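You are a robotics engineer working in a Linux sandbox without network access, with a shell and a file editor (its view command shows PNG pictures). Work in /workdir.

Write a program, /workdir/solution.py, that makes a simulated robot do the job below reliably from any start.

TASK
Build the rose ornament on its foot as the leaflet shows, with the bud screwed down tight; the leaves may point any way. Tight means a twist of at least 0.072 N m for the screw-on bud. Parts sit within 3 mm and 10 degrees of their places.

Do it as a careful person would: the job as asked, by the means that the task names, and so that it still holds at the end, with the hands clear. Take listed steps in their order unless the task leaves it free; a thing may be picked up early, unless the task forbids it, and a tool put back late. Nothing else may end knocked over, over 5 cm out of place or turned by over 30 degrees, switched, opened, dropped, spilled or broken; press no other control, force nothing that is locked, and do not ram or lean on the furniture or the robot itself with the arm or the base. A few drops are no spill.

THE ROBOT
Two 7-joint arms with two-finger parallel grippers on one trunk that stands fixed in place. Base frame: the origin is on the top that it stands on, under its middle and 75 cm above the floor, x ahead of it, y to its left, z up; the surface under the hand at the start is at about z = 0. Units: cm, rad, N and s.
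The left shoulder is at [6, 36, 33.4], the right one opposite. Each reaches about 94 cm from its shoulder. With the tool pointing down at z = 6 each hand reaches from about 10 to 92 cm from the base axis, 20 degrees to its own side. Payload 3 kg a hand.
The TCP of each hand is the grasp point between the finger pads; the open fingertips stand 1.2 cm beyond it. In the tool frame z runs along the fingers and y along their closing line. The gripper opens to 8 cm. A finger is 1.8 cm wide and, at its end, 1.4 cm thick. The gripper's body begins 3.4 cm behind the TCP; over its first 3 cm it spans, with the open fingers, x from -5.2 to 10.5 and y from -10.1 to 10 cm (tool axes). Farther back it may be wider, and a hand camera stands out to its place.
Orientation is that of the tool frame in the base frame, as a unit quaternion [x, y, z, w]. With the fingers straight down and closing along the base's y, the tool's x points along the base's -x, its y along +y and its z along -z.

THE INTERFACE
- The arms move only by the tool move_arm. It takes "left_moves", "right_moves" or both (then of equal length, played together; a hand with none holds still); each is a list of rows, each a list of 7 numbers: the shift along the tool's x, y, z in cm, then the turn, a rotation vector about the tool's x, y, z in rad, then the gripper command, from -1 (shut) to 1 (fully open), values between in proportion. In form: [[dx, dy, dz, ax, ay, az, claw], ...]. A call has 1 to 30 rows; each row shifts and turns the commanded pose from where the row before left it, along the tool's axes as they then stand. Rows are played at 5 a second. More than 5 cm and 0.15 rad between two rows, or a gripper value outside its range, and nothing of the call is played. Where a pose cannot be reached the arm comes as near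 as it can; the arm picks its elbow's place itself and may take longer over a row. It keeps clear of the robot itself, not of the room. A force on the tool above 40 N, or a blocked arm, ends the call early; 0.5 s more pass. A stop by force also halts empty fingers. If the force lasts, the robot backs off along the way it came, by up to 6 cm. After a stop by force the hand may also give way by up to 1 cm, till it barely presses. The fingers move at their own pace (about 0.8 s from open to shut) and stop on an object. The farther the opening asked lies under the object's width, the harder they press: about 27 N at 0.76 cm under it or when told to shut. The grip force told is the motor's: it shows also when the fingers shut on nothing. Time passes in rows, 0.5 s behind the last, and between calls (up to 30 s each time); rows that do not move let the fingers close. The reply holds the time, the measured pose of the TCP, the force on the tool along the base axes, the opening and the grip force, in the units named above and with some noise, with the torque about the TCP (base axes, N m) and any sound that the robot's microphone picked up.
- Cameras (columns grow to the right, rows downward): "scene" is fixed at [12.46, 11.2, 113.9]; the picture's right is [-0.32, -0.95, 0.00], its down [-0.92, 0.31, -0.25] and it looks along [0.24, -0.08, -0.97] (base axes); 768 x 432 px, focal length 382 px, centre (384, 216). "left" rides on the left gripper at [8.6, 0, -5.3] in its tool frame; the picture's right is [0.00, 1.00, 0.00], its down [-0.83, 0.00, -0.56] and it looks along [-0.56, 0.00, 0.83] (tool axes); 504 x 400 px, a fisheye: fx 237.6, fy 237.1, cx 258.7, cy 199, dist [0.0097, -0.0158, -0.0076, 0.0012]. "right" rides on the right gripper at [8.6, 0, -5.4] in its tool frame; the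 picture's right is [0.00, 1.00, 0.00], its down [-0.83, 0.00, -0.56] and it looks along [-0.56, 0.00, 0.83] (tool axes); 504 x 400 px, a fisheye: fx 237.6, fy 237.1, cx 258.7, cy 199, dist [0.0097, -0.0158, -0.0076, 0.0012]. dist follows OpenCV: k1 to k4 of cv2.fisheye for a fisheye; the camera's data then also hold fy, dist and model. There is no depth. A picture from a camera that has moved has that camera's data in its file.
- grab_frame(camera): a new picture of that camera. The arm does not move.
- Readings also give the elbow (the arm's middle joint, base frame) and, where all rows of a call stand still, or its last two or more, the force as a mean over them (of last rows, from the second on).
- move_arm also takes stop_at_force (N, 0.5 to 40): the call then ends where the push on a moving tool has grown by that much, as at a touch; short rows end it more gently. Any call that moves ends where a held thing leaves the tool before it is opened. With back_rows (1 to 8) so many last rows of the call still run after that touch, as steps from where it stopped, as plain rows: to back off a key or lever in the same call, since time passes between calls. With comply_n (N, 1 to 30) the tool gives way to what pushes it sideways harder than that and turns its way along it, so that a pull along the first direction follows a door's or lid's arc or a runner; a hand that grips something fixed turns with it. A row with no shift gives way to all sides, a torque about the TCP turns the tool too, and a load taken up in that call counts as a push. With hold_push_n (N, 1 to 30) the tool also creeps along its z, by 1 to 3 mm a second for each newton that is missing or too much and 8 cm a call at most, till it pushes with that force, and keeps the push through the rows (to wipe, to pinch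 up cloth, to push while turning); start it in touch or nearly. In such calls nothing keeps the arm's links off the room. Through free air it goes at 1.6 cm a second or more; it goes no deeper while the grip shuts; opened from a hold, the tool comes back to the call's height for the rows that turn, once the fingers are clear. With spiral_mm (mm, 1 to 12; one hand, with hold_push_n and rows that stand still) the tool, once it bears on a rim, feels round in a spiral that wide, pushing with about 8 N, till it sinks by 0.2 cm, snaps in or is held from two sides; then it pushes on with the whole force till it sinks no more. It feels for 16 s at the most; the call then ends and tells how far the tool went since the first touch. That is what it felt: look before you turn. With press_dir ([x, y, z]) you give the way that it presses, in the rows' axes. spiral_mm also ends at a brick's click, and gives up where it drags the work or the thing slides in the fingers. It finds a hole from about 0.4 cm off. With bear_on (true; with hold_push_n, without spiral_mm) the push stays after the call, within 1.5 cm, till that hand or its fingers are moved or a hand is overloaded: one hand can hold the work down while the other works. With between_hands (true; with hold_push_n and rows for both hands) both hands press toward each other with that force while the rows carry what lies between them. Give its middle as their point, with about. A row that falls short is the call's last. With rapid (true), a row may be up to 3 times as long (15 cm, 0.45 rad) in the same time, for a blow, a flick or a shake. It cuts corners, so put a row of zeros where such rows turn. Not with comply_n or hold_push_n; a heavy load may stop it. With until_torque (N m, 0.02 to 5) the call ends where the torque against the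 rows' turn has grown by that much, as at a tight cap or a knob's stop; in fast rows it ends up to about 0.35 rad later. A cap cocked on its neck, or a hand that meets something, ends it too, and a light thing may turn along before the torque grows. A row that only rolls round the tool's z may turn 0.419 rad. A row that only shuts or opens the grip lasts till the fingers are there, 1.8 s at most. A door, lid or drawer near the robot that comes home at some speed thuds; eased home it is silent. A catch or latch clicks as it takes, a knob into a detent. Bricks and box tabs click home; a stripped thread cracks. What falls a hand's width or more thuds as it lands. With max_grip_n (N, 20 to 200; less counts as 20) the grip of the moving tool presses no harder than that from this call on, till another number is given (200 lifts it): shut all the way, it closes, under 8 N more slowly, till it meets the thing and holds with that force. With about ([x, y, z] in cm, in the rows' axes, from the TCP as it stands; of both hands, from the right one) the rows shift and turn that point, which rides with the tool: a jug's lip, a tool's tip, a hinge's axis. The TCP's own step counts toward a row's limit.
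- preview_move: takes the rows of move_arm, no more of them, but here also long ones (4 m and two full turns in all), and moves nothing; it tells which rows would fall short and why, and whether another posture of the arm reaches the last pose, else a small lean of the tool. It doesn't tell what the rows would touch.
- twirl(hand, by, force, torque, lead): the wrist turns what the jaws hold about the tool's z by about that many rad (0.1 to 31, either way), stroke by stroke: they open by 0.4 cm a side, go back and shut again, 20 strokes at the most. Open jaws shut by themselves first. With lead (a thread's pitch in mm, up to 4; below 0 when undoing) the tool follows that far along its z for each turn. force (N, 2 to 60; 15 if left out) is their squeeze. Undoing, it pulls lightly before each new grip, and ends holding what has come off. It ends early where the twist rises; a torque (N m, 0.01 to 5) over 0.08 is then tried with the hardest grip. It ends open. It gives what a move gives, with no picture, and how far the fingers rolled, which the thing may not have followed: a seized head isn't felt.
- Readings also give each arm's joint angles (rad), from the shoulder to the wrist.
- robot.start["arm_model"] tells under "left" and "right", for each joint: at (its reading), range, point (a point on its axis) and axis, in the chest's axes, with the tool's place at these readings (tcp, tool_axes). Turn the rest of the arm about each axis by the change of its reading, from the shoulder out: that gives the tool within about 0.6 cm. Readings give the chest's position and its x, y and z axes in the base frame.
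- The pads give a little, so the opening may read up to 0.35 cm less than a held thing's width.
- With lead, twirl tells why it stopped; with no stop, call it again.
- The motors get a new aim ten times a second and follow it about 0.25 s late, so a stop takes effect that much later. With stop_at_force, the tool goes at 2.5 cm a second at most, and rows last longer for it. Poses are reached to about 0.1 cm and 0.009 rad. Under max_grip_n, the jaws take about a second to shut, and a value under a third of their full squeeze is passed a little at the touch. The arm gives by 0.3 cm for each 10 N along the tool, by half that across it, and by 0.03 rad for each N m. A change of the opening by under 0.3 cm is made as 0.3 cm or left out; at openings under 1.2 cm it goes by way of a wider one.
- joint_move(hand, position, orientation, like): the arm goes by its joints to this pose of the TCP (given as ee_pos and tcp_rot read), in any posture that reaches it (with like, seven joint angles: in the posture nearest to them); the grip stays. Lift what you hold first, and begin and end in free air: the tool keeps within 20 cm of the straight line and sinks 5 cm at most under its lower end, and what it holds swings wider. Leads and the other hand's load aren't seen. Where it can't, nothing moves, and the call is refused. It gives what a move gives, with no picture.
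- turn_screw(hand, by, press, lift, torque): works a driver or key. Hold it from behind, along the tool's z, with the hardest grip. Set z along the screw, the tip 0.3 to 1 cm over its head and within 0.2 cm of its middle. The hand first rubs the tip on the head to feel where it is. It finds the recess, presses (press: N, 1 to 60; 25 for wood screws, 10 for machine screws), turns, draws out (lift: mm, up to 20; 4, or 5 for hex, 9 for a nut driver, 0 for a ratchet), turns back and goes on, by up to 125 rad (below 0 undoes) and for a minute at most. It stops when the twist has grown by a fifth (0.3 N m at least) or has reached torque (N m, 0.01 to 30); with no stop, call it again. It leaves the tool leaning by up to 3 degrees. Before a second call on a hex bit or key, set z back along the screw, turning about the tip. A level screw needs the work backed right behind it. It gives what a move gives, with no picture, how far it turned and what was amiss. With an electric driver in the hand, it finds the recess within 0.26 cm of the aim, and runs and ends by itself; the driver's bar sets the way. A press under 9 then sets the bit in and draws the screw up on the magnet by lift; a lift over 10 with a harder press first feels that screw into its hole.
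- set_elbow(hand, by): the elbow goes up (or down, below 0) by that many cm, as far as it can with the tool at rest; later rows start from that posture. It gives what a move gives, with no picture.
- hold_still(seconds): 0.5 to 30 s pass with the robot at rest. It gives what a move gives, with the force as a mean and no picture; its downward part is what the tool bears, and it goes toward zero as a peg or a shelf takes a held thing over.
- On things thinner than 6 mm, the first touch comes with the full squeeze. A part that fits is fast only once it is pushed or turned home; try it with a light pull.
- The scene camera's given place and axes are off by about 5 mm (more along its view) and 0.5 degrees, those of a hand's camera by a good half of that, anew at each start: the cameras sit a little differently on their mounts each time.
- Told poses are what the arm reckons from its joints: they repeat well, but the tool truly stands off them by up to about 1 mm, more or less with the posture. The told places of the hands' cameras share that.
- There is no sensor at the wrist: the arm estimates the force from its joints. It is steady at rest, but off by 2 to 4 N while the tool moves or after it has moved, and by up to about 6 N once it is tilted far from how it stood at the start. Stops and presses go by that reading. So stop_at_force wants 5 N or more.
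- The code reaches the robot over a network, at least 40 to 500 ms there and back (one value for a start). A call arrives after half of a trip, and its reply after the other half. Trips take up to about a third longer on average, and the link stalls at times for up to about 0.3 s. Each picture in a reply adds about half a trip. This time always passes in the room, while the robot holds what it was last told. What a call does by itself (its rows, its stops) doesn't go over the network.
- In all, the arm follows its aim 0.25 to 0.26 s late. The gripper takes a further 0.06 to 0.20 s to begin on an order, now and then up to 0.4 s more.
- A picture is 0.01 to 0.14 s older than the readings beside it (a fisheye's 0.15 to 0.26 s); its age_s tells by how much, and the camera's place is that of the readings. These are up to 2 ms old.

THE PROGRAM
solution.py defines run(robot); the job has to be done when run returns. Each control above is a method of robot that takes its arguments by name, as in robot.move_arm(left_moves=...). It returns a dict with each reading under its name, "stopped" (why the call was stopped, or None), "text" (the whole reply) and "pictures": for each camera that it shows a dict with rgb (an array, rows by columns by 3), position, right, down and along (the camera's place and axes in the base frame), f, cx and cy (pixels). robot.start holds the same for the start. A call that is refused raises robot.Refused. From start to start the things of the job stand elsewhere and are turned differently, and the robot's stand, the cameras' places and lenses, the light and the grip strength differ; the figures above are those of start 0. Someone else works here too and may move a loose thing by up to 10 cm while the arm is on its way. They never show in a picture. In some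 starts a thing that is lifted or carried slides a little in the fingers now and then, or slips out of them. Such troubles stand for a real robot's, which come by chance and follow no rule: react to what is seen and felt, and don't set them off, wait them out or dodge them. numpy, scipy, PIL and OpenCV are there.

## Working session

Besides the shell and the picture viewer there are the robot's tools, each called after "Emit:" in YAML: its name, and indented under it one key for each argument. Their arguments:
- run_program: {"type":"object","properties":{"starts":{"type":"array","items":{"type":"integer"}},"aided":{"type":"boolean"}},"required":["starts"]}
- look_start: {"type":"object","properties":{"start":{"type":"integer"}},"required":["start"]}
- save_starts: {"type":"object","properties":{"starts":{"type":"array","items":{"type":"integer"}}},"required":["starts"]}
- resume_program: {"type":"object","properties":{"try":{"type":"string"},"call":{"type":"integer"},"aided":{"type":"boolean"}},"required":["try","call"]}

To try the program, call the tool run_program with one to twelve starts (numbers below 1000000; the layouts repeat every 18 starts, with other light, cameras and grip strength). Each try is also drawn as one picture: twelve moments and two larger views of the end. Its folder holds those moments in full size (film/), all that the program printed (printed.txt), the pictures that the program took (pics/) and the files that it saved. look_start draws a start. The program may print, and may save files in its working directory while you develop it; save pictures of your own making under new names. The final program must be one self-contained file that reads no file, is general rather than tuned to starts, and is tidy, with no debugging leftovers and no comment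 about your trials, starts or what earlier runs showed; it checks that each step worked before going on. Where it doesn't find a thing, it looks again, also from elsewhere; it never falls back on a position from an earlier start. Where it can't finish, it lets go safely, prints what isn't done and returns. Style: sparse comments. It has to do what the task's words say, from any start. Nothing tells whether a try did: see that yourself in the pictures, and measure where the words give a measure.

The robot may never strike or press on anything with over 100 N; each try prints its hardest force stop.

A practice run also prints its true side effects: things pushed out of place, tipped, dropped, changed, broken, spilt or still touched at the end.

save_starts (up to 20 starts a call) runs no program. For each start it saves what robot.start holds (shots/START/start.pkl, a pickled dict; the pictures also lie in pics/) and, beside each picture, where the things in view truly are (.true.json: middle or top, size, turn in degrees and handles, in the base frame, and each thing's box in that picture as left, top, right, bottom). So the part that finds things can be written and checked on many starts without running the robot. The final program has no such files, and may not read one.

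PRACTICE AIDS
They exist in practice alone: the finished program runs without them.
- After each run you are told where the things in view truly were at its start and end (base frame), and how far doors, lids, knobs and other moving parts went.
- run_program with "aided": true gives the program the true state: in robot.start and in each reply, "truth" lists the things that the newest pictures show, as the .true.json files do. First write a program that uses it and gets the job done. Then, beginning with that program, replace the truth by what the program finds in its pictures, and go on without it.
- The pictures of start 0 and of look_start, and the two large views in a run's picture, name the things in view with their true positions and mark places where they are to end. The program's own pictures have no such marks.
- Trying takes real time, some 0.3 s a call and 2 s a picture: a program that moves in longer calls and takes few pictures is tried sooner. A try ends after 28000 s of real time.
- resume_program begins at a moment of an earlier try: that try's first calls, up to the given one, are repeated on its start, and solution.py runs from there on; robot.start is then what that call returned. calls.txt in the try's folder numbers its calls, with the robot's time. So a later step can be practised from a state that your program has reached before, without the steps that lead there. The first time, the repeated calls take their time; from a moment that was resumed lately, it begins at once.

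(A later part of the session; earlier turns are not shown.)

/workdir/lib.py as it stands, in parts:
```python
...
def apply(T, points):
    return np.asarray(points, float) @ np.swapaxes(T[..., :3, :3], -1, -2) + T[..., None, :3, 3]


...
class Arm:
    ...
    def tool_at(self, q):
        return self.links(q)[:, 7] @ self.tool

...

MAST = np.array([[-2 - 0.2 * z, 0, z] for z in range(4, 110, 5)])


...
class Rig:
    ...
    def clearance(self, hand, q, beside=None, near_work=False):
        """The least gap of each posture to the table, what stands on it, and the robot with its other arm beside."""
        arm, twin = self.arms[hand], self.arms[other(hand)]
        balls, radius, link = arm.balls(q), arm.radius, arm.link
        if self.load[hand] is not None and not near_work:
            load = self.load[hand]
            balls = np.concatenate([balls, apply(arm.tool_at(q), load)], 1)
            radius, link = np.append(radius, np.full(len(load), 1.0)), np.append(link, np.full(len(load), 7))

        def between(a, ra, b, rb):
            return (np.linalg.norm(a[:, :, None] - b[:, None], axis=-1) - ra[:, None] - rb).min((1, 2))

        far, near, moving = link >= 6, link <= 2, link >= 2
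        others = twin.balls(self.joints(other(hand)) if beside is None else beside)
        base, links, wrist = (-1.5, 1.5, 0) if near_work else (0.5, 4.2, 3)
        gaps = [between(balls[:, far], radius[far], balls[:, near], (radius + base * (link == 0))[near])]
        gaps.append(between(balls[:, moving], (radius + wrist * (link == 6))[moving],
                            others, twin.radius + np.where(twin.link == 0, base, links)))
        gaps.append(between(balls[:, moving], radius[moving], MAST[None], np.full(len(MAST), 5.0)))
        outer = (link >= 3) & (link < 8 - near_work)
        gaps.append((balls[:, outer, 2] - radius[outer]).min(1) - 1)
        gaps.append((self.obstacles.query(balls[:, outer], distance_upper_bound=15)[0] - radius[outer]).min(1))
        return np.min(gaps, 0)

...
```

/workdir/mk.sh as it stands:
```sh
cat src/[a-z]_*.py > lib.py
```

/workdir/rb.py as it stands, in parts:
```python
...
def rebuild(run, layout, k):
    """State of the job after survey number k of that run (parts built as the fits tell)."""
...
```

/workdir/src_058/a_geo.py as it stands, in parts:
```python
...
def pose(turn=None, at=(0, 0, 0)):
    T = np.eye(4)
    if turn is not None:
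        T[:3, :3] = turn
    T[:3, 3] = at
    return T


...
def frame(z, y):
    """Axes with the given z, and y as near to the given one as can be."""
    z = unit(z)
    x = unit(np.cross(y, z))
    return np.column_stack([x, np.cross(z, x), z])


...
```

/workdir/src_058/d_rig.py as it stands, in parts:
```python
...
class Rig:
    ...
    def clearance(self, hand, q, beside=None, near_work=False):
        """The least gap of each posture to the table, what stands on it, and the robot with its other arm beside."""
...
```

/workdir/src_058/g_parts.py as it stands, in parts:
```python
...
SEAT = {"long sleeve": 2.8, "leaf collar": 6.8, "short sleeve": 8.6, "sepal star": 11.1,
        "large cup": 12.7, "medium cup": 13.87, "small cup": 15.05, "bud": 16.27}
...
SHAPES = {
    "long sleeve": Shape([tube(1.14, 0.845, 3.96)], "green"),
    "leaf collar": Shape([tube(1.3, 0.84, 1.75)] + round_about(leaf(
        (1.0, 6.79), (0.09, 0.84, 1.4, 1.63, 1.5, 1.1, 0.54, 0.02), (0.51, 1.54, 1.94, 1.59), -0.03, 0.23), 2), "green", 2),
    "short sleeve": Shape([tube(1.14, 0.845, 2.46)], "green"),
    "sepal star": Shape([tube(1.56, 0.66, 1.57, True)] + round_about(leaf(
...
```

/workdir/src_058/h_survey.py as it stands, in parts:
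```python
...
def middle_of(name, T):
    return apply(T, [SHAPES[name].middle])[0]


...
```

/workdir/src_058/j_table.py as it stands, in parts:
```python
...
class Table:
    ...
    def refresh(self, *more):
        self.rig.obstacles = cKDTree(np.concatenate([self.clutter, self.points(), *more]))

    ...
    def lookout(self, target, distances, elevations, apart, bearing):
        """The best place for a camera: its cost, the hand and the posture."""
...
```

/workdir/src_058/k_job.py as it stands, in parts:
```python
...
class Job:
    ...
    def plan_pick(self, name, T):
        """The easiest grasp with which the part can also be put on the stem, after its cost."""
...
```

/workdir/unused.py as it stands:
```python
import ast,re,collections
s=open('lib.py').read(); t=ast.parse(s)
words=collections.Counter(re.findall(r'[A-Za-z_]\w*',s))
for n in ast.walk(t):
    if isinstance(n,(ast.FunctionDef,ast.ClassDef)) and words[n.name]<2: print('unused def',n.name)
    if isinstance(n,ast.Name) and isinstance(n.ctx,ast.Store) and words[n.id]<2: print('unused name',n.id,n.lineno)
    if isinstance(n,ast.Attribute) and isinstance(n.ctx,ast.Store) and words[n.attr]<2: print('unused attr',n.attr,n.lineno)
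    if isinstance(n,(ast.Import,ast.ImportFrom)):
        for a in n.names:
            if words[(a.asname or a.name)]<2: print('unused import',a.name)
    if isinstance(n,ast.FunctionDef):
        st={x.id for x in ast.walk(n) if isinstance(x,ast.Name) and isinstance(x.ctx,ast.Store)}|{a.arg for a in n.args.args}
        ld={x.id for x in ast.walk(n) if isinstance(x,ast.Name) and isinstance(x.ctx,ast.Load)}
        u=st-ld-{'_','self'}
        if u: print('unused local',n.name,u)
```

View /workdir/m0.png

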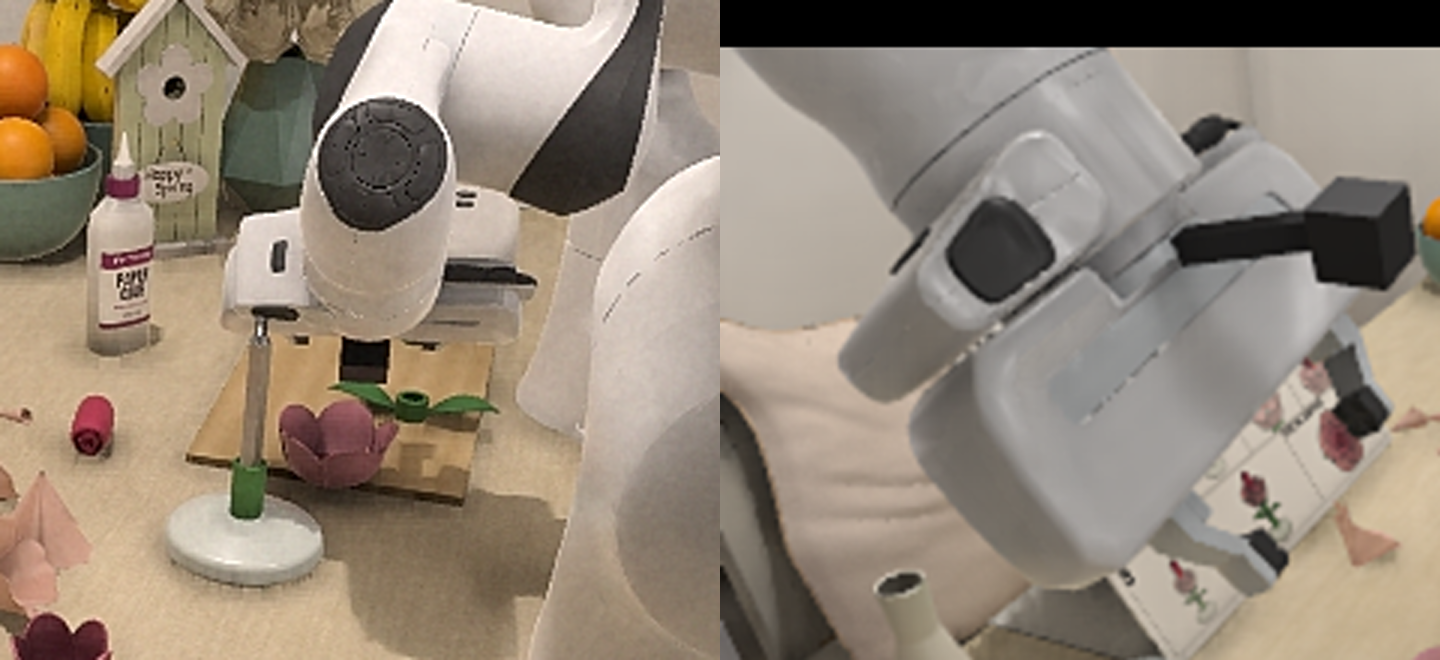

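```bash
cd /workdir && export OMP_NUM_THREADS=1 && grep -n "^MAST" -B2 -A2 src/*.py && python3 - <<'E'
import glob
p=[f for f in glob.glob('src/*.py') if '\nMAST = ' in open(f).read()][0]
s=open(p).read()
old="MAST = np.array([[-2 - 0.2 * z, 0, z] for z in range(4, 110, 5)])\n"
new=old+"""# Balls round the wrist's handle and the box on the hand's back: the middle in the tool's axes, then the radius.
BULGES = np.array([[0, -6.3, -13, 4.3], [0, 6.3, -13, 4.3], [-3, 0, -6.5, 3.2]])
"""
assert old in s; s=s.replace(old,new)
old="""        gaps.append((self.obstacles.query(balls[:, outer], distance_upper_bound=15)[0] - radius[outer]).min(1))
"""
new="""        balls, radius = balls[:, outer], radius[outer]
        if not near_work:
            balls = np.concatenate([balls, apply(arm.tool_at(q), BULGES[:, :3])], 1)
            radius = np.append(radius, BULGES[:, 3])
        gaps.append((self.obstacles.query(balls, distance_upper_bound=15)[0] - radius).min(1))
"""
assert old in s; s=s.replace(old,new)
open(p,'w').write(s)
E
cp lib.py lib_060.py; ./mk.sh; python3 unused.py; diff lib_060.py lib.py; head -c 1800 t108.py; echo ......; head -c 1200 t109.py; echo ......; cat rb.py | head -40
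```

```text
src/d_rig.py-1-
src/d_rig.py-2-
src/d_rig.py:3:MAST = np.array([[-2 - 0.2 * z, 0, z] for z in range(4, 110, 5)])
src/d_rig.py-4-
src/d_rig.py-5-
346a347,348
> # Balls round the wrist's handle and the box on the hand's back: the middle in the tool's axes, then the radius.
> BULGES = np.array([[0, -6.3, -13, 4.3], [0, 6.3, -13, 4.3], [-3, 0, -6.5, 3.2]])
460c462,466
<         gaps.append((self.obstacles.query(balls[:, outer], distance_upper_bound=15)[0] - radius[outer]).min(1))
---
>         balls, radius = balls[:, outer], radius[outer]
>         if not near_work:
>             balls = np.concatenate([balls, apply(arm.tool_at(q), BULGES[:, :3])], 1)
>             radius = np.append(radius, BULGES[:, 3])
>         gaps.append((self.obstacles.query(balls, distance_upper_bound=15)[0] - radius).min(1))
import sys,json
from dv import *
from t102 import mk
from t106 import lamp,edge,bottle,cover,spurious,S
house=np.array([[50.9,-60.7,z] for z in np.arange(1.5,27,1.0)])
def start_view(run,hand,like,buggy):
    p=json.load(open('runs/%s/pics/000_%s.json'%(run,hand))); p['rgb']=np.array(Image.open('runs/%s/pics/000_%s.png'%(run,hand)).convert('RGB'))
    c=inv(like.tool)@like.T; R=told_pose(p)[:3,:3]@c[:3,:3].T
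    tool=like.tool if buggy else pose(R,np.array(p['position'])-R@[8.6,0,-5.35])
    return View(p,tool,8.0,c,like.table_tint)
k=int(sys.argv[1])
for run,vs,known in S[-36:][k::2]:
    base=[mk(v) for v in vs]; V,F=pickle.load(open('runs/%s/dev.pkl'%run,'rb')); truth=V[7]['truth']; del V
    foot=[T for who,n,T,ids,sc in F if n=='foot' and 'measure' in who][0]; orn=[(SHAPES['foot'],foot),(SHAPES['stem'],foot)]
    out=[]
    for mode in ('none','bug','right'):
        views=base+([] if mode=='none' else [start_view(run,h,base[i],mode=='bug') for h,i in (('left',3),('right',7))])
        s=Survey(views); c=s.clutter(known); loose=s.find(list(SEAT),orn,[])
        wrong=[n[:7] for n in SEAT if n not in loose or (n in truth and np.linalg.norm(middle_of(n,loose[n][0][1])-truth[n]['centre'])>1.5)]
        far=((c[:,0]>40)&(c[:,0]<60)&(abs(c[:,1])<45)&(c[:,2]<2)).sum()
        out.append('%.2f/%.2f/%.2f/%.2f/%d/%d %s'%(cover(c,lamp),cover(c,edge),cover(c,bottle),cover(c,house),spurious(c),far,wrong or ''))
    print(run[-3:],' | '.join(out),flush=True)
......
import sys,json
from dv import *
from t102 import mk
from t106 import S
exec(open('t108.py').read().split("house=")[1].split("k=int")[0].split('\n',1)[1])
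ims=[]
for name in ('054_start226','049_start183','054_start220'):
    run,vs,known=[s for s in S if s[0].endswith(name[-3:])][0]
    base=[mk(v) for v in vs]; views=base+[start_view(run,h,base[i],False) for h,i in (('left',3),('right',7))]
    s=Survey.__new__(Survey); s.views=views; c=s.clutter(known)
    im=np.full((400,504,3),255,np.uint8)
    for p in c[np.argsort(c[:,2])]: cv2.circle(im,(int((-10-p[1])*7),int((68-p[0])*7)),4,(int(220-p[2]*6.5),)*3,-1)
    cv2.circle(im,(int(50.7*7),int((68-50.9)*7)),5,(255,0,0),-1)
    v=base[7]; o=v.rgb.copy(); grey=np.log(v.smooth.sum(-1)+60); plain=cv2.morphologyEx(grey,cv2.MORPH_GRADIENT,np.ones((3,3)))<0.15
    tb=cv2.erode((plain&(v.mask('wood')>0.5)).astype(np.float32),np.ones((5,5))); o[tb>0]=o[tb>0]*[0.5,0.5,1.0]+[0,0,60]
    v=views[9]; o2=v.rgb.copy(); grey=np.log(v.smooth.sum(-1)+60); plain=cv2.morphologyEx(grey,cv2.MORPH_GRADIENT,np.ones((3,3)))<0.15
    tb=cv2.erode((plain&(v.mask('wood')>0.5)).astype(np.float32),np.ones((5,5))); o2[tb>0]=o2[tb>0]*[0.5,0.5,1.0]+[0,0,60]
    v=......
from dv import *
from t_plan import Fake
def rebuild(run, layout, k):
    """State of the job after survey number k of that run (parts built as the fits tell)."""
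    V,F=load(run)
    job=Job(Fake(layout)); t=job.table
    idx=[i for i,d in enumerate(V) if d['who'].startswith('survey')]
    groups=np.split(idx,np.flatnonzero(np.diff(idx)>1)+1)
    g=groups[k]; g=g[-8:]
    last=g[-1]
    foot=None
    for who,name,T,ids,sc in F:
        if ids and max(ids)<=last+3 and min(ids)>=0:
            if name=='foot' and 'measure' in who: foot=T
    t.foot=pose(rot(yaw_of(foot)*Z),foot[:3,3]*[1,1,0])
    best={}
    for who,name,T,ids,sc in F:
        if ids and max(ids)<=last and who.startswith('on_stem') and sc>best.get(name,0.6):
            best[name]=sc; t.built[name]=at_height(inv(t.foot)@T,SEAT[name])
    s=Survey([V[i]['view'] for i in g])
    t.loose=s.find([n for n in SEAT if n not in t.built],t.ornament(),[])
    c=s.clutter(t.points()[::3]); bases=np.array([a.shoulder[:2] for a in job.rig.arms.values()])
    t.clutter=c[np.linalg.norm(c[:,None,:2]-bases,axis=-1).min(1)>11]; t.uneven=s.uneven()
    for h in HANDS: job.rig.reading[h+'_joint angles']=list(job.rig.rest(h,0))
    t.refresh()
    return job,V,F,len(groups)
def topmap(job,path='m0.png',extra=()):
    t=job.table; im=np.full((90*6,160*6,3),255,np.uint8)
    def px(p): return (int((80-p[1])*6),int((84-p[0])*6))
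    for p in t.uneven: cv2.circle(im,px(p),2,(220,220,160),-1)
    for p in t.clutter[np.argsort(t.clutter[:,2])]: cv2.circle(im,px(p),3,(int(200-p[2]*6),)*3,-1)
    for p in t.points(): cv2.circle(im,px(p),1,(255,0,0),-1)
    for p in extra: cv2.circle(im,px(p),6,(0,0,255),2)
    Image.fromarray(im).save(path)

def state(run,k):
    d=sorted(glob.glob('runs/*%s'%run))[-1]
    s=pickle.loads(pickle.load(open(d+'/states.pkl','rb'))[k])
    job=Job(Fake(int(d.split('start')[1])%18)); job.table.__dict__.update(s['table']); job.rig.reading.update(s['reading'])
    job.tried,job.rig.load=s['failed'],s['load']
```

```bash
cd /workdir && export OMP_NUM_THREADS=1 && cat > t110.py <<'E'
import sys, lib
from rb import *
B=lib.BULGES.copy()
runs=[d.split('/')[1] for d in sorted(glob.glob('runs/055*')+glob.glob('runs/058*'))]
for run in runs[int(sys.argv[1])::2]:
    layout=int(run.split('start')[1])%18
    try: job,V,F,n=rebuild(run,layout,0)
    except Exception as e: print(run,'skip',repr(e)[:60]); continue
    t=job.table; out=[]
    if sys.argv[1]=='0' and run==runs[0]:
        keep=t.foot; t.foot=pose(None,[29.6,-3.2,0]); t.refresh()
        for r in (-99,0):
            lib.BULGES[:,3]=B[:,3]+r
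            job.rig.obstacles=cKDTree(apply(t.foot,SHAPES['stem'].cloud))
            print('hit posture',r,job.rig.clearance('right',np.array([1.004,0.087,0.096,2.648,-0.447,1.216,-0.276])))
        t.foot=keep; t.refresh()
    for name in SEAT:
        if name not in t.loose: out.append(name[:5]+' ?'); continue
        T=t.loose[name][0][1]; c=[]
        if SHAPES[name].fold==0 and abs(T[2,2])<0.7: T=pose(frame(T[:3,2],np.cross(T[:3,2],Z)),T[:3,3])
        for r in (-99,0):
            lib.BULGES[:,3]=B[:,3]+r
            c.append((job.plan_pick(name,T)[0], t.lookout(middle_of(name,T),(18,23),(52,68),[],None)[0]))
        if not np.allclose(c[0],c[1],atol=0.3): out.append('%s pick %.1f>%.1f look %.1f>%.1f'%(name,c[0][0],c[1][0],c[0][1],c[1][1]))
        t.built[name]=pose(None,SEAT[name]*Z); del t.loose[name]; t.refresh()
    print(run,layout,out,flush=True)
E
(timeout 550 python3 t110.py 0 > t110_0.txt 2>&1 &) ; timeout 550 python3 t110.py 1 > t110_1.txt 2>&1; sleep 20; cat t110_0.txt t110_1.txt | cut -c1-260
```

```text
hit posture -99 [1.77]
hit posture 0 [-0.98]
055_start234 0 []
055_start236 2 []
055_start238 4 []
055_start244 10 []
055_start249 15 ['leaf collar pick 1.6>1.6 look 1.6>2.0', 'bud pick inf>inf look 1.6>2.0']
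058_start254 2 []
058_start258 6 []
055_start235 1 []
055_start237 3 []
055_start239 5 ['medium cup pick 0.8>1.1 look 1.1>1.1']
055_start247 13 []
055_start251 17 []
058_start256 4 []
058_start260 8 []
058_start263 11 []
```

```bash
cd /workdir && cp lib.py solution.py && cp -r src src_062 && md5sum lib.py solution.py
```

```text
63d5507ee3383e841839b51b56bcf5e6  lib.py
63d5507ee3383e841839b51b56bcf5e6  solution.py
```

Emit:
run_program:
  starts: [2016,2017,2019,2020,2023,2026,2028,2029,2031,2033]
  aided: false

```text
start 2016: the program ran to its end; ended at 1192 s after 553 calls; force stops 0; side effects: none; picture: runs/062_start2016/film.png
truly, at the start (base frame, cm): ornament foot middle [21.7, -1.9, 8.7], turned 71.0 degrees; long stem sleeve middle [20.0, 24.7, 2.9], turned -90.0 degrees; leaf collar middle [35.8, -14.5, 1.9], turned 8.0 degrees; short stem sleeve middle [31.1, -22.7, 2.2], turned -177.0 degrees; sepal star middle [22.1, 13.6, 1.7], turned -12.0 degrees; large petal cup middle [35.8, 38.7, 3.2], turned -127.0 degrees; medium petal cup middle [35.7, -36.6, 3.1], turned -112.0 degrees; small petal cup middle [33.4, 17.1, 2.9], turned -123.0 degrees; screw-on bud middle [21.5, -15.1, 2.5], turned 1.0 degrees; glue nozzle middle [48.0, -34.5, 16.9], turned to 120.0 degrees (shut 0.0, open 120.0); glue bottle collar middle [48.0, -34.5, 15.0], turned -128.0 degrees; glue bottle middle [48.0, -34.5, 7.8], turned -128.0 degrees; leaflet middle [66.8, 18.0, 13.3], turned -90.0 degrees; narrow three-petal cone middle [42.9, 1.4, 2.7], its own corners [[40.3, 4.3, 0.2], [41.7, -2.4, 0.2], [45.4, -1.4, 0.2], [46.0, 4.1, 0.1]], 67% lying open; wide three-petal cone middle [43.2, 9.7, 1.8], its own corners [[39.7, 13.0, 1.6], [40.5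, 5.7, 0.9], [42.3, 5.7, 3.0], [45.8, 10.3, 0.3]], 49% lying open; wide two-petal cone middle [49.6, -3.6, 1.1], its own corners [[46.6, -2.8, 2.3], [48.6, -6.3, 0.1], [49.7, -7.0, 1.5], [51.4, -2.1, 0.4]], 47% lying open
truly, at the end (base frame, cm): ornament foot middle [21.7, -1.2, 8.7], turned 60.0 degrees; long stem sleeve middle [21.7, -1.2, 4.8], turned -103.0 degrees; leaf collar middle [21.7, -1.2, 7.8], turned -54.0 degrees; large petal cup middle [21.9, -1.2, 15.0], turned -88.0 degrees; medium petal cup middle [21.8, -1.1, 16.1], turned 131.0 degrees; small petal cup middle [21.7, -1.3, 17.1], turned 131.0 degrees; screw-on bud middle [21.7, -1.2, 19.4], turned -105.0 degrees
truly, parts that move: glue nozzle turns from 0 (shut) to 120 (open) degrees: 120 at the start, 120 to 120 on the way, 120 at the end; thirty second key slides from 0 (shut) to 2 (open) mm: -0 at the start, -0 to -0 on the way, -0 at the end; sixty second key slides from 0 (shut) to 2 (open) mm: -0 at the start, -0 to -0 on the way, -0 at the end
The rose is built and its bud is tight.

start 2017: the program ran to its end; ended at 1731 s after 756 calls; force stops 0; side effects: none; picture: runs/062_start2017/film.png
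truly, at the start (base frame, cm): ornament foot middle [23.7, -1.8, 8.7], turned -3.0 degrees; long stem sleeve middle [19.1, 26.2, 2.9], turned -174.0 degrees; leaf collar middle [21.0, -31.9, 1.9], turned -81.0 degrees; short stem sleeve middle [18.9, -43.3, 2.2], turned -10.0 degrees; sepal star middle [21.1, 13.6, 1.7], turned -59.0 degrees; large petal cup middle [30.9, 34.0, 3.2], turned -125.0 degrees; medium petal cup middle [35.5, -36.1, 3.1], turned 170.0 degrees; small petal cup middle [33.5, 12.5, 2.9], turned 130.0 degrees; screw-on bud middle [27.3, -16.6, 2.5], turned -75.0 degrees; glue nozzle middle [48.0, -34.5, 16.9], turned to 120.0 degrees (shut 0.0, open 120.0); glue bottle collar middle [48.0, -34.5, 15.0], turned -128.0 degrees; wide two-petal cone middle [49.6, -3.6, 1.1], its own corners [[46.6, -2.8, 2.3], [48.6, -6.3, 0.1], [49.7, -7.0, 1.5], [51.4, -2.1, 0.4]], 47% lying open; narrow three-petal cone middle [42.9, 1.4, 2.7], its own corners [[40.3, 4.3, 0.2], [41.7, -2.4, 0.2], [45.4, -1.4, 0.2], [46.0, 4.1, 0.1]], 67% lying open; leaflet middle [66.8, 18.0, 13.3], turned -90.0 degrees; narrow two-petal cone middle [57.2, -6.9, 0.7], its own corners [[54.7, -7.4, 1.5], [54.6, -7.5, 0.9], [57.1, -9.5, 1.1], [58.5, -5.5, 0.4]], 100% lying open; wide three-petal cone middle [43.2, 9.6, 1.8], its own corners [[39.7, 13.0, 1.6], [40.5, 5.7, 0.9], [42.3, 5.7, 3.0], [45.8, 10.2, 0.3]], 49% lying open
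truly, at the end (base frame, cm): ornament foot middle [23.9, -2.1, 8.7], turned -13.0 degrees; long stem sleeve middle [23.9, -2.0, 4.8], turned -169.0 degrees; leaf collar middle [23.9, -2.1, 7.8], turned -98.0 degrees; short stem sleeve middle [23.9, -2.1, 9.8], turned 31.0 degrees; sepal star middle [23.6, -2.1, 11.9], turned -86.0 degrees; large petal cup middle [23.7, -2.0, 15.0], turned 55.0 degrees; medium petal cup middle [23.8, -2.1, 16.1], turned -89.0 degrees; small petal cup middle [23.9, -2.2, 17.1], turned 127.0 degrees; screw-on bud middle [23.9, -2.1, 19.4], turned -54.0 degrees
truly, parts that move: glue nozzle turns from 0 (shut) to 120 (open) degrees: 120 at the start, 120 to 120 on the way, 120 at the end; thirty second key slides from 0 (shut) to 2 (open) mm: -0 at the start, -0 to -0 on the way, -0 at the end; sixty second key slides from 0 (shut) to 2 (open) mm: -0 at the start, -0 to -0 on the way, -0 at the end
Trouble: the short sleeve is not where it was seen
Trouble: the fingers missed the short sleeve
Trouble: the medium cup is not where it was seen
The rose is built and its bud is tight.

start 2019: the program ran to its end; ended at 1034 s after 436 calls; force stops 0; side effects: none; picture: runs/062_start2019/film.png
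truly, at the start (base frame, cm): ornament foot middle [21.9, 1.0, 8.7], turned -95.0 degrees; long stem sleeve middle [35.6, 28.8, 2.9], turned 136.0 degrees; leaf collar middle [36.4, -11.0, 1.4], turned 20.0 degrees; short stem sleeve middle [27.4, -29.4, 2.2], turned -84.0 degrees; sepal star middle [22.5, 18.9, 1.7], turned -80.0 degrees; large petal cup middle [25.5, 39.5, 3.2], turned 7.0 degrees; medium petal cup middle [38.6, -29.1, 2.6], turned 86.0 degrees; small petal cup middle [31.9, 17.8, 2.9], turned 67.0 degrees; screw-on bud middle [19.0, -27.6, 2.5], turned -14.0 degrees; glue nozzle middle [48.0, -34.5, 16.9], turned to 120.0 degrees (shut 0.0, open 120.0); glue bottle collar middle [48.0, -34.5, 15.0], turned -128.0 degrees; glue bottle middle [48.0, -34.5, 7.8], turned -128.0 degrees; wide two-petal cone middle [49.6, -3.6, 1.1], its own corners [[46.6, -2.8, 2.3], [48.6, -6.3, 0.1], [49.7, -7.0, 1.5], [51.4, -2.1, 0.4]], 47% lying open; narrow three-petal cone middle [42.9, 1.4, 2.7], its own corners [[40.3, 4.3, 0.2], [41.7, -2.4, 0.2], [45.4, -1.4, 0.2], [46.0, 4.1, 0.1]], 67% lying open; wide three-petal cone middle [43.2, 9.7, 1.8], its own corners [[39.7, 13.0, 1.6], [40.5, 5.7, 0.9], [42.3, 5.7, 3.0], [45.8, 10.3, 0.3]], 49% lying open; narrow two-petal cone middle [57.2, -6.8, 0.7], its own corners [[54.7, -7.4, 1.5], [54.6, -7.5, 0.9], [57.1, -9.5, 1.1], [58.5, -5.5, 0.4]], 100% lying open
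truly, at the end (base frame, cm): ornament foot middle [22.3, 1.5, 8.7], turned -107.0 degrees; long stem sleeve middle [22.3, 1.5, 4.8], turned 163.0 degrees; leaf collar middle [22.3, 1.5, 7.8], turned 18.0 degrees; short stem sleeve middle [22.3, 1.5, 9.8], turned 82.0 degrees; sepal star middle [22.1, 1.2, 11.9], turned -37.0 degrees; large petal cup middle [22.1, 1.4, 15.0], turned 107.0 degrees; medium petal cup middle [22.4, 1.4, 16.1], turned 36.0 degrees; small petal cup middle [22.3, 1.4, 17.1], turned 107.0 degrees; screw-on bud middle [22.3, 1.5, 19.4], turned 29.0 degrees
truly, parts that move: glue nozzle turns from 0 (shut) to 120 (open) degrees: 120 at the start, 120 to 120 on the way, 120 at the end; thirty second key slides from 0 (shut) to 2 (open) mm: -0 at the start, -0 to -0 on the way, -0 at the end; sixty second key slides from 0 (shut) to 2 (open) mm: -0 at the start, -0 to -0 on the way, -0 at the end
The rose is built and its bud is tight.

start 2020: the program ran to its end; ended at 1331 s after 567 calls; force stops 0; side effects: none; picture: runs/062_start2020/film.png
truly, at the start (base frame, cm): ornament foot middle [29.3, 1.2, 8.7], turned -164.0 degrees; long stem sleeve middle [24.0, 40.9, 2.9], turned 23.0 degrees; leaf collar middle [21.9, -16.0, 1.9], turned 110.0 degrees; short stem sleeve middle [39.1, -23.8, 1.1], turned 81.0 degrees; sepal star middle [22.4, 19.2, 1.7], turned -85.0 degrees; large petal cup middle [34.8, 38.4, 3.2], turned -154.0 degrees; medium petal cup middle [31.2, -31.8, 3.1], turned -162.0 degrees; small petal cup middle [35.5, 19.4, 2.9], turned 116.0 degrees; screw-on bud middle [34.1, -14.3, 2.5], turned 114.0 degrees; glue nozzle middle [48.0, -34.5, 16.9], turned to 120.0 degrees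 (shut 0.0, open 120.0); glue bottle collar middle [48.0, -34.5, 15.0], turned -128.0 degrees; glue bottle middle [48.0, -34.5, 7.8], turned -128.0 degrees; orange middle [64.7, -52.6, 10.6], turned -41.0 degrees; leaflet middle [66.8, 18.0, 13.3], turned -90.0 degrees; orange middle [67.4, -59.1, 16.4], turned -90.0 degrees; bird house ornament middle [50.9, -60.7, 13.8], turned -144.0 degrees
truly, at the end (base frame, cm): ornament foot middle [29.8, 1.0, 8.7], turned -179.0 degrees; long stem sleeve middle [29.8, 1.0, 4.8], turned -73.0 degrees; leaf collar middle [29.8, 1.0, 7.8], turned 62.0 degrees; short stem sleeve middle [29.8, 1.0, 9.8], turned -4.0 degrees; sepal star middle [29.8, 1.4, 11.9], turned -180.0 degrees; large petal cup middle [29.8, 0.8, 15.0], turned 180.0 degrees; medium petal cup middle [29.9, 1.1, 16.1], turned 108.0 degrees; small petal cup middle [29.7, 1.0, 17.1], turned 36.0 degrees; screw-on bud middle [29.8, 1.0, 19.4], turned -118.0 degrees
truly, parts that move: glue nozzle turns from 0 (shut) to 120 (open) degrees: 120 at the start, 120 to 120 on the way, 120 at the end; thirty second key slides from 0 (shut) to 2 (open) mm: -0 at the start, -0 to -0 on the way, -0 at the end; sixty second key slides from 0 (shut) to 2 (open) mm: -0 at the start, -0 to -0 on the way, -0 at the end
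The rose is built and its bud is tight.

start 2023: the program ran to its end; ended at 1011 s after 447 calls; force stops 0; side effects: none; picture: runs/062_start2023/film.png
truly, at the start (base frame, cm): ornament foot middle [29.2, -0.4, 8.7], turned -89.0 degrees; long stem sleeve middle [19.1, 36.6, 2.9], turned 30.0 degrees; leaf collar middle [21.9, -13.9, 1.9], turned -51.0 degrees; short stem sleeve middle [39.7, -28.2, 1.1], turned -85.0 degrees; sepal star middle [24.4, 15.3, 1.7], turned 7.0 degrees; large petal cup middle [35.0, 36.9, 3.2], turned -170.0 degrees; medium petal cup middle [24.1, -37.9, 3.1], turned -17.0 degrees; small petal cup middle [21.4, 28.3, 2.9], turned 150.0 degrees; screw-on bud middle [45.9, -11.5, 1.6], turned -167.0 degrees; glue nozzle middle [48.0, -34.5, 16.9], turned to 120.0 degrees (shut 0.0, open 120.0); glue bottle collar middle [48.0, -34.5, 15.0], turned -128.0 degrees; bird house ornament middle [50.9, -60.7, 13.8], turned -144.0 degrees; glue bottle middle [48.0, -34.5, 7.8], turned -128.0 degrees; oval sign middle [50.0, -59.5, 9.1], turned -144.0 degrees; orange middle [64.7, -52.6, 10.6], turned -41.0 degrees; orange middle [67.4, -59.1, 16.4], turned -90.0 degrees
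truly, at the end (base frame, cm): ornament foot middle [29.4, 0.0, 8.7], turned -99.0 degrees; long stem sleeve middle [29.4, 0.0, 4.8], turned 1.0 degrees; leaf collar middle [29.4, 0.0, 7.8], turned -150.0 degrees; large petal cup middle [29.5, -0.2, 15.0], turned -173.0 degrees; medium petal cup middle [29.3, 0.0, 16.1], turned -101.0 degrees; small petal cup middle [29.5, -0.1, 17.1], turned -174.0 degrees; screw-on bud middle [29.4, 0.0, 19.4], turned 91.0 degrees
truly, parts that move: glue nozzle turns from 0 (shut) to 120 (open) degrees: 120 at the start, 120 to 120 on the way, 120 at the end; thirty second key slides from 0 (shut) to 2 (open) mm: -0 at the start, -0 to -0 on the way, -0 at the end; sixty second key slides from 0 (shut) to 2 (open) mm: -0 at the start, -0 to -0 on the way, -0 at the end
The rose is built and its bud is tight.

start 2026: the program ran to its end; ended at 1402 s after 614 calls; force stops 0; side effects: none; picture: runs/062_start2026/film.png
truly, at the start (base frame, cm): ornament foot middle [25.5, -4.0, 8.7], turned 10.0 degrees; long stem sleeve middle [37.0, 37.3, 2.9], turned -107.0 degrees; leaf collar middle [19.9, -14.6, 1.9], turned 7.0 degrees; short stem sleeve middle [32.9, -14.1, 2.2], turned 95.0 degrees; sepal star middle [19.0, 22.8, 1.7], turned 160.0 degrees; large petal cup middle [25.2, 37.3, 3.2], turned -84.0 degrees; medium petal cup middle [34.0, -31.9, 3.1], turned -142.0 degrees; small petal cup middle [31.3, 12.3, 2.4], turned 72.0 degrees; screw-on bud middle [23.9, -42.4, 2.5], turned 13.0 degrees; glue nozzle middle [48.0, -34.5, 16.9], turned to 120.0 degrees (shut 0.0, open 120.0); bird house ornament middle [50.9, -60.7, 13.8], turned -144.0 degrees; glue bottle collar middle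 [48.0, -34.5, 15.0], turned -128.0 degrees; oval sign middle [50.0, -59.5, 9.1], turned -144.0 degrees; glue bottle middle [48.0, -34.5, 7.8], turned -128.0 degrees; orange middle [64.7, -52.6, 10.6], turned -41.0 degrees; orange middle [67.4, -59.1, 16.4], turned -90.0 degrees
truly, at the end (base frame, cm): ornament foot middle [25.8, -3.4, 8.7], turned -1.0 degrees; long stem sleeve middle [25.7, -3.4, 4.8], turned -116.0 degrees; leaf collar middle [25.7, -3.4, 7.8], turned -44.0 degrees; sepal star middle [25.6, -3.1, 11.9], turned -147.0 degrees; large petal cup middle [25.7, -3.2, 15.0], turned -2.0 degrees; medium petal cup middle [25.7, -3.3, 16.1], turned -147.0 degrees; small petal cup middle [25.7, -3.4, 17.1], turned -4.0 degrees; screw-on bud middle [25.8, -3.4, 19.4], turned 23.0 degrees
truly, parts that move: glue nozzle turns from 0 (shut) to 120 (open) degrees: 120 at the start, 120 to 120 on the way, 120 at the end; thirty second key slides from 0 (shut) to 2 (open) mm: -0 at the start, -0 to -0 on the way, -0 at the end; sixty second key slides from 0 (shut) to 2 (open) mm: -0 at the start, -0 to -0 on the way, -0 at the end
Trouble: the bud does not sit in the hand as it should
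The rose is built and its bud is tight.

start 2028: the program ran to its end; ended at 1700 s after 699 calls; force stops 0; side effects: none; picture: runs/062_start2028/film.png
truly, at the start (base frame, cm): ornament foot middle [25.2, -0.5, 8.7], turned 142.0 degrees; long stem sleeve middle [33.3, 27.1, 2.9], turned -162.0 degrees; leaf collar middle [18.2, -16.3, 1.9], turned -36.0 degrees; short stem sleeve middle [28.1, -14.6, 2.2], turned 24.0 degrees; sepal star middle [18.0, 17.8, 1.7], turned -146.0 degrees; large petal cup middle [37.3, 38.6, 2.7], turned 37.0 degrees; medium petal cup middle [31.9, -35.6, 3.1], turned -177.0 degrees; small petal cup middle [28.4, 19.2, 2.9], turned -172.0 degrees; screw-on bud middle [22.0, -37.5, 2.5], turned 50.0 degrees; glue nozzle middle [48.0, -34.5, 16.9], turned to 120.0 degrees (shut 0.0, open 120.0); glue bottle collar middle [48.0, -34.5, 15.0], turned -128.0 degrees; bird house ornament middle [50.9, -60.7, 13.8], turned -144.0 degrees; oval sign middle [50.0, -59.5, 9.1], turned -144.0 degrees; glue bottle middle [48.0, -34.5, 7.8], turned -128.0 degrees; narrow two-petal cone middle [57.2, -6.8, 0.7], its own corners [[54.7, -7.4, 1.5], [54.6, -7.5, 0.9], [57.1, -9.5, 1.1], [58.5, -5.5, 0.4]], 100% lying open; one-petal cone middle [54.1, -10.0, 0.6], its own corners [[52.4, -8.9, 1.3], [52.3, -11.1, 1.1], [55.7, -10.3, 0.2], [55.7, -9.9, 0.2]], 84% lying open
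truly, at the end (base frame, cm): ornament foot middle [25.6, -0.4, 8.7], turned 128.0 degrees; long stem sleeve middle [25.6, -0.4, 4.8], turned 151.0 degrees; leaf collar middle [25.7, -0.4, 7.8], turned -67.0 degrees; short stem sleeve middle [25.6, -0.3, 9.8], turned -17.0 degrees; sepal star middle [25.9, -0.1, 11.9], turned 126.0 degrees; large petal cup middle [25.5, -0.5, 15.0], turned 126.0 degrees; medium petal cup middle [25.8, -0.5, 16.1], turned 53.0 degrees; small petal cup middle [25.7, -0.3, 17.1], turned -91.0 degrees; screw-on bud middle [25.6, -0.4, 19.4], turned -14.0 degrees
truly, parts that move: glue nozzle turns from 0 (shut) to 120 (open) degrees: 120 at the start, 120 to 120 on the way, 120 at the end; thirty second key slides from 0 (shut) to 2 (open) mm: -0 at the start, -0 to -0 on the way, -0 at the end; sixty second key slides from 0 (shut) to 2 (open) mm: -0 at the start, -0 to -0 on the way, -0 at the end
Trouble: the left hand did not get there: stopped in row 6 (left hand): the held thing left the tool; the commanded pose is now the measured one
Trouble: the right hand did not get there: stopped in row 4 (right hand): the held thing left the tool; the commanded pose is now the measured one
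The rose is built and its bud is tight.

start 2029: the program ran to its end; ended at 1598 s after 608 calls; force stops 0; side effects: none; picture: runs/062_start2029/film.png
truly, at the start (base frame, cm): ornament foot middle [29.5, 2.2, 8.7], turned -112.0 degrees; long stem sleeve middle [34.1, 29.1, 2.9], turned -64.0 degrees; leaf collar middle [20.9, -26.7, 1.9], turned 0.0 degrees; short stem sleeve middle [22.6, -42.9, 2.2], turned -35.0 degrees; sepal star middle [22.7, 19.4, 1.7], turned -84.0 degrees; large petal cup middle [32.7, 39.1, 3.2], turned 72.0 degrees; medium petal cup middle [25.2, -14.4, 3.1], turned -79.0 degrees; small petal cup middle [35.7, 18.9, 2.9], turned -68.0 degrees; screw-on bud middle [44.3, -15.1, 1.6], turned -169.0 degrees; glue nozzle middle [48.0, -34.5, 16.9], turned to 120.0 degrees (shut 0.0, open 120.0); glue bottle collar middle [48.0, -34.5, 15.0], turned -128.0 degrees; leaflet middle [66.8, 18.0, 13.3], turned -90.0 degrees; glue bottle middle [48.0, -34.5, 7.8], turned -128.0 degrees; flattened three-petal cone middle [50.9, 18.6, 1.2], its own corners [[50.1, 20.8, 0.1], [47.4, 15.8, 0.0], [56.0, 14.2, 0.5], [50.5, 20.8, 0.3]], 62% lying open; wide three-petal cone middle [43.2, 9.7, 1.8], its own corners [[39.7, 13.0, 1.6], [40.5, 5.7, 0.9], [42.3, 5.7, 3.0], [45.8, 10.3, 0.3]], 49% lying open; orange middle [64.7, -52.6, 10.6], turned -41.0 degrees
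truly, at the end (base frame, cm): ornament foot middle [29.5, 1.9, 8.7], turned -123.0 degrees; long stem sleeve middle [29.5, 1.9, 4.8], turned -98.0 degrees; leaf collar middle [29.5, 1.9, 7.8], turned -54.0 degrees; large petal cup middle [29.5, 2.1, 15.0], turned 19.0 degrees; medium petal cup middle [29.4, 2.0, 16.1], turned -125.0 degrees; small petal cup middle [29.6, 1.9, 17.1], turned -125.0 degrees; screw-on bud middle [29.5, 1.9, 19.4], turned 173.0 degrees
truly, parts that move: glue nozzle turns from 0 (shut) to 120 (open) degrees: 120 at the start, 120 to 120 on the way, 120 at the end; thirty second key slides from 0 (shut) to 2 (open) mm: -0 at the start, -0 to -0 on the way, -0 at the end; sixty second key slides from 0 (shut) to 2 (open) mm: -0 at the start, -0 to -0 on the way, -0 at the end
Trouble: the short sleeve has been moved
The rose is built and its bud is tight.

start 2031: the program ran to its end; ended at 1464 s after 632 calls; force stops 0; side effects: none; picture: runs/062_start2031/film.png
truly, at the start (base frame, cm): ornament foot middle [28.4, -4.8, 8.7], turned -104.0 degrees; long stem sleeve middle [37.1, 24.0, 2.9], turned 139.0 degrees; leaf collar middle [19.6, -22.8, 1.9], turned -86.0 degrees; short stem sleeve middle [23.8, -40.6, 2.2], turned 17.0 degrees; sepal star middle [21.4, 23.3, 1.7], turned 173.0 degrees; large petal cup middle [25.1, 38.0, 3.2], turned -133.0 degrees; medium petal cup middle [30.5, -29.9, 3.1], turned -16.0 degrees; small petal cup middle [34.9, 16.0, 2.9], turned 62.0 degrees; screw-on bud middle [37.7, -37.9, 1.8], turned 67.0 degrees; glue nozzle middle [48.0, -34.5, 16.9], turned to 120.0 degrees (shut 0.0, open 120.0); glue bottle collar middle [48.0, -34.5, 15.0], turned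 -128.0 degrees; bird house ornament middle [50.9, -60.7, 13.8], turned -144.0 degrees; oval sign middle [50.0, -59.5, 9.1], turned -144.0 degrees; narrow two-petal cone middle [57.2, -6.9, 0.7], its own corners [[54.7, -7.4, 1.5], [54.6, -7.5, 0.9], [57.1, -9.5, 1.1], [58.5, -5.5, 0.4]], 100% lying open; one-petal cone middle [54.0, -10.1, 0.6], its own corners [[52.4, -8.9, 1.3], [52.3, -11.1, 1.1], [55.7, -10.3, 0.2], [55.7, -9.9, 0.2]], 84% lying open; wide two-petal cone middle [49.6, -3.6, 1.1], its own corners [[46.6, -2.8, 2.3], [48.6, -6.3, 0.1], [49.7, -7.0, 1.5], [51.4, -2.1, 0.4]], 47% lying open
truly, at the end (base frame, cm): ornament foot middle [28.7, -4.1, 8.7], turned -117.0 degrees; long stem sleeve middle [28.6, -4.1, 4.8], turned 116.0 degrees; leaf collar middle [28.7, -4.1, 7.8], turned 113.0 degrees; short stem sleeve middle [28.7, -4.1, 9.8], turned 15.0 degrees; sepal star middle [28.8, -3.7, 11.9], turned 169.0 degrees; large petal cup middle [28.8, -3.9, 15.0], turned -47.0 degrees; medium petal cup middle [28.5, -4.0, 16.1], turned -122.0 degrees; small petal cup middle [28.6, -4.1, 17.1], turned 26.0 degrees; screw-on bud middle [28.7, -4.1, 19.4], turned -5.0 degrees
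truly, parts that move: glue nozzle turns from 0 (shut) to 120 (open) degrees: 120 at the start, 120 to 120 on the way, 120 at the end; thirty second key slides from 0 (shut) to 2 (open) mm: -0 at the start, -0 to -0 on the way, -0 at the end; sixty second key slides from 0 (shut) to 2 (open) mm: -0 at the start, -0 to -0 on the way, -0 at the end
The rose is built and its bud is tight.

start 2033: the program ran to its end; ended at 1067 s after 437 calls; force stops 0; side effects: none; picture: runs/062_start2033/film.png
truly, at the start (base frame, cm): ornament foot middle [30.0, -2.6, 8.7], turned -144.0 degrees; long stem sleeve middle [18.7, 39.2, 2.9], turned 140.0 degrees; leaf collar middle [22.2, -22.3, 1.9], turned -95.0 degrees; short stem sleeve middle [32.4, -11.5, 1.1], turned 4.0 degrees; sepal star middle [18.1, 15.1, 1.7], turned -26.0 degrees; large petal cup middle [38.8, 37.5, 2.7], turned -88.0 degrees; medium petal cup middle [34.1, -36.5, 3.1], turned -65.0 degrees; small petal cup middle [30.2, 16.8, 2.9], turned 174.0 degrees; screw-on bud middle [23.9, -37.3, 2.5], turned 179.0 degrees; glue nozzle middle [48.0, -34.5, 16.9], turned to 120.0 degrees (shut 0.0, open 120.0); glue bottle collar middle [48.0, -34.5, 15.0], turned -128.0 degrees; bird house ornament middle [50.9, -60.7, 13.8], turned -144.0 degrees; narrow two-petal cone middle [57.2, -6.8, 0.7], its own corners [[54.7, -7.4, 1.5], [54.6, -7.5, 0.9], [57.1, -9.5, 1.1], [58.5, -5.5, 0.4]], 100% lying open; oval sign middle [50.0, -59.5, 9.1], turned -144.0 degrees; one-petal cone middle [54.1, -10.0, 0.6], its own corners [[52.4, -8.9, 1.3], [52.3, -11.1, 1.1], [55.7, -10.3, 0.2], [55.7, -9.9, 0.2]], 84% lying open; leaflet middle [66.6, 17.7, 13.3], turned -91.0 degrees
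truly, at the end (base frame, cm): ornament foot middle [30.6, -2.4, 8.7], turned -154.0 degrees; long stem sleeve middle [30.6, -2.4, 4.8], turned -174.0 degrees; leaf collar middle [30.6, -2.4, 7.8], turned 167.0 degrees; short stem sleeve middle [30.6, -2.4, 9.8], turned 160.0 degrees; sepal star middle [30.5, -2.8, 11.9], turned -11.0 degrees; large petal cup middle [30.5, -2.5, 15.0], turned 132.0 degrees; medium petal cup middle [30.4, -2.5, 16.1], turned -81.0 degrees; small petal cup middle [30.7, -2.4, 17.1], turned -157.0 degrees; screw-on bud middle [30.6, -2.4, 19.4], turned -58.0 degrees
truly, parts that move: glue nozzle turns from 0 (shut) to 120 (open) degrees: 120 at the start, 120 to 120 on the way, 120 at the end; thirty second key slides from 0 (shut) to 2 (open) mm: -0 at the start, -0 to -0 on the way, -0 at the end; sixty second key slides from 0 (shut) to 2 (open) mm: -0 at the start, -0 to -0 on the way, -0 at the end
The rose is built and its bud is tight.
```

```bash
cd /workdir && python3 - <<'E'
import glob, cv2, numpy as np
a,b=[],[]
for d in sorted(glob.glob('runs/062*')):
    im=cv2.imread(sorted(glob.glob(d+'/pics/*.png'))[-1])[20:280,110:400].copy()
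    cv2.putText(im,d[-4:],(4,18),0,0.6,(255,0,0),2)
    e=cv2.resize(cv2.imread(sorted(glob.glob(d+'/film/*.png'))[-1]),(290,181),interpolation=cv2.INTER_AREA)
    a.append(np.vstack([im,e]))
cv2.imwrite('m1.png', np.vstack([np.hstack(a[:5]),np.hstack(a[5:])]))
rows=[]
for s,which in ((2017,[1]),(2026,[0]),(2028,[0,1])):
    d='runs/062_start%d'%s
    L=[l.split() for l in open(d+'/calls.txt')]
    g=[int(l[0]) for l in L if l[3]=='grab_frame']
    fs=[f for f in sorted(glob.glob(d+'/pics/*.png')) if '/000_' not in f]
    rec=[int(l[0]) for i,l in enumerate(L[:-1]) if l[3]=='hold_still' and L[i+1][3]!='grab_frame' and i>5]
    print(s,rec,len(g),len(fs))
    for w in which:
        k=np.searchsorted(g,rec[w]); r=[]
        for j in range(k-2,k+3):
            im=cv2.resize(cv2.imread(fs[j]),(302,240),interpolation=cv2.INTER_AREA); cv2.putText(im,'%d %d %s'%(s,g[j],'before' if j<k else 'after'),(4,14),0,0.5,(255,0,0),2); r.append(im)
        rows.append(np.hstack(r))
cv2.imwrite('m0.png',np.vstack(rows))
E
md5sum lib.py solution.py runs/062_start2033/solution.py
```

```text
2017 [227, 310, 490] 133 133
2026 [378] 110 110
2028 [226, 517] 127 127
63d5507ee3383e841839b51b56bcf5e6  lib.py
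63d5507ee3383e841839b51b56bcf5e6  solution.py
63d5507ee3383e841839b51b56bcf5e6  runs/062_start2033/solution.py
```

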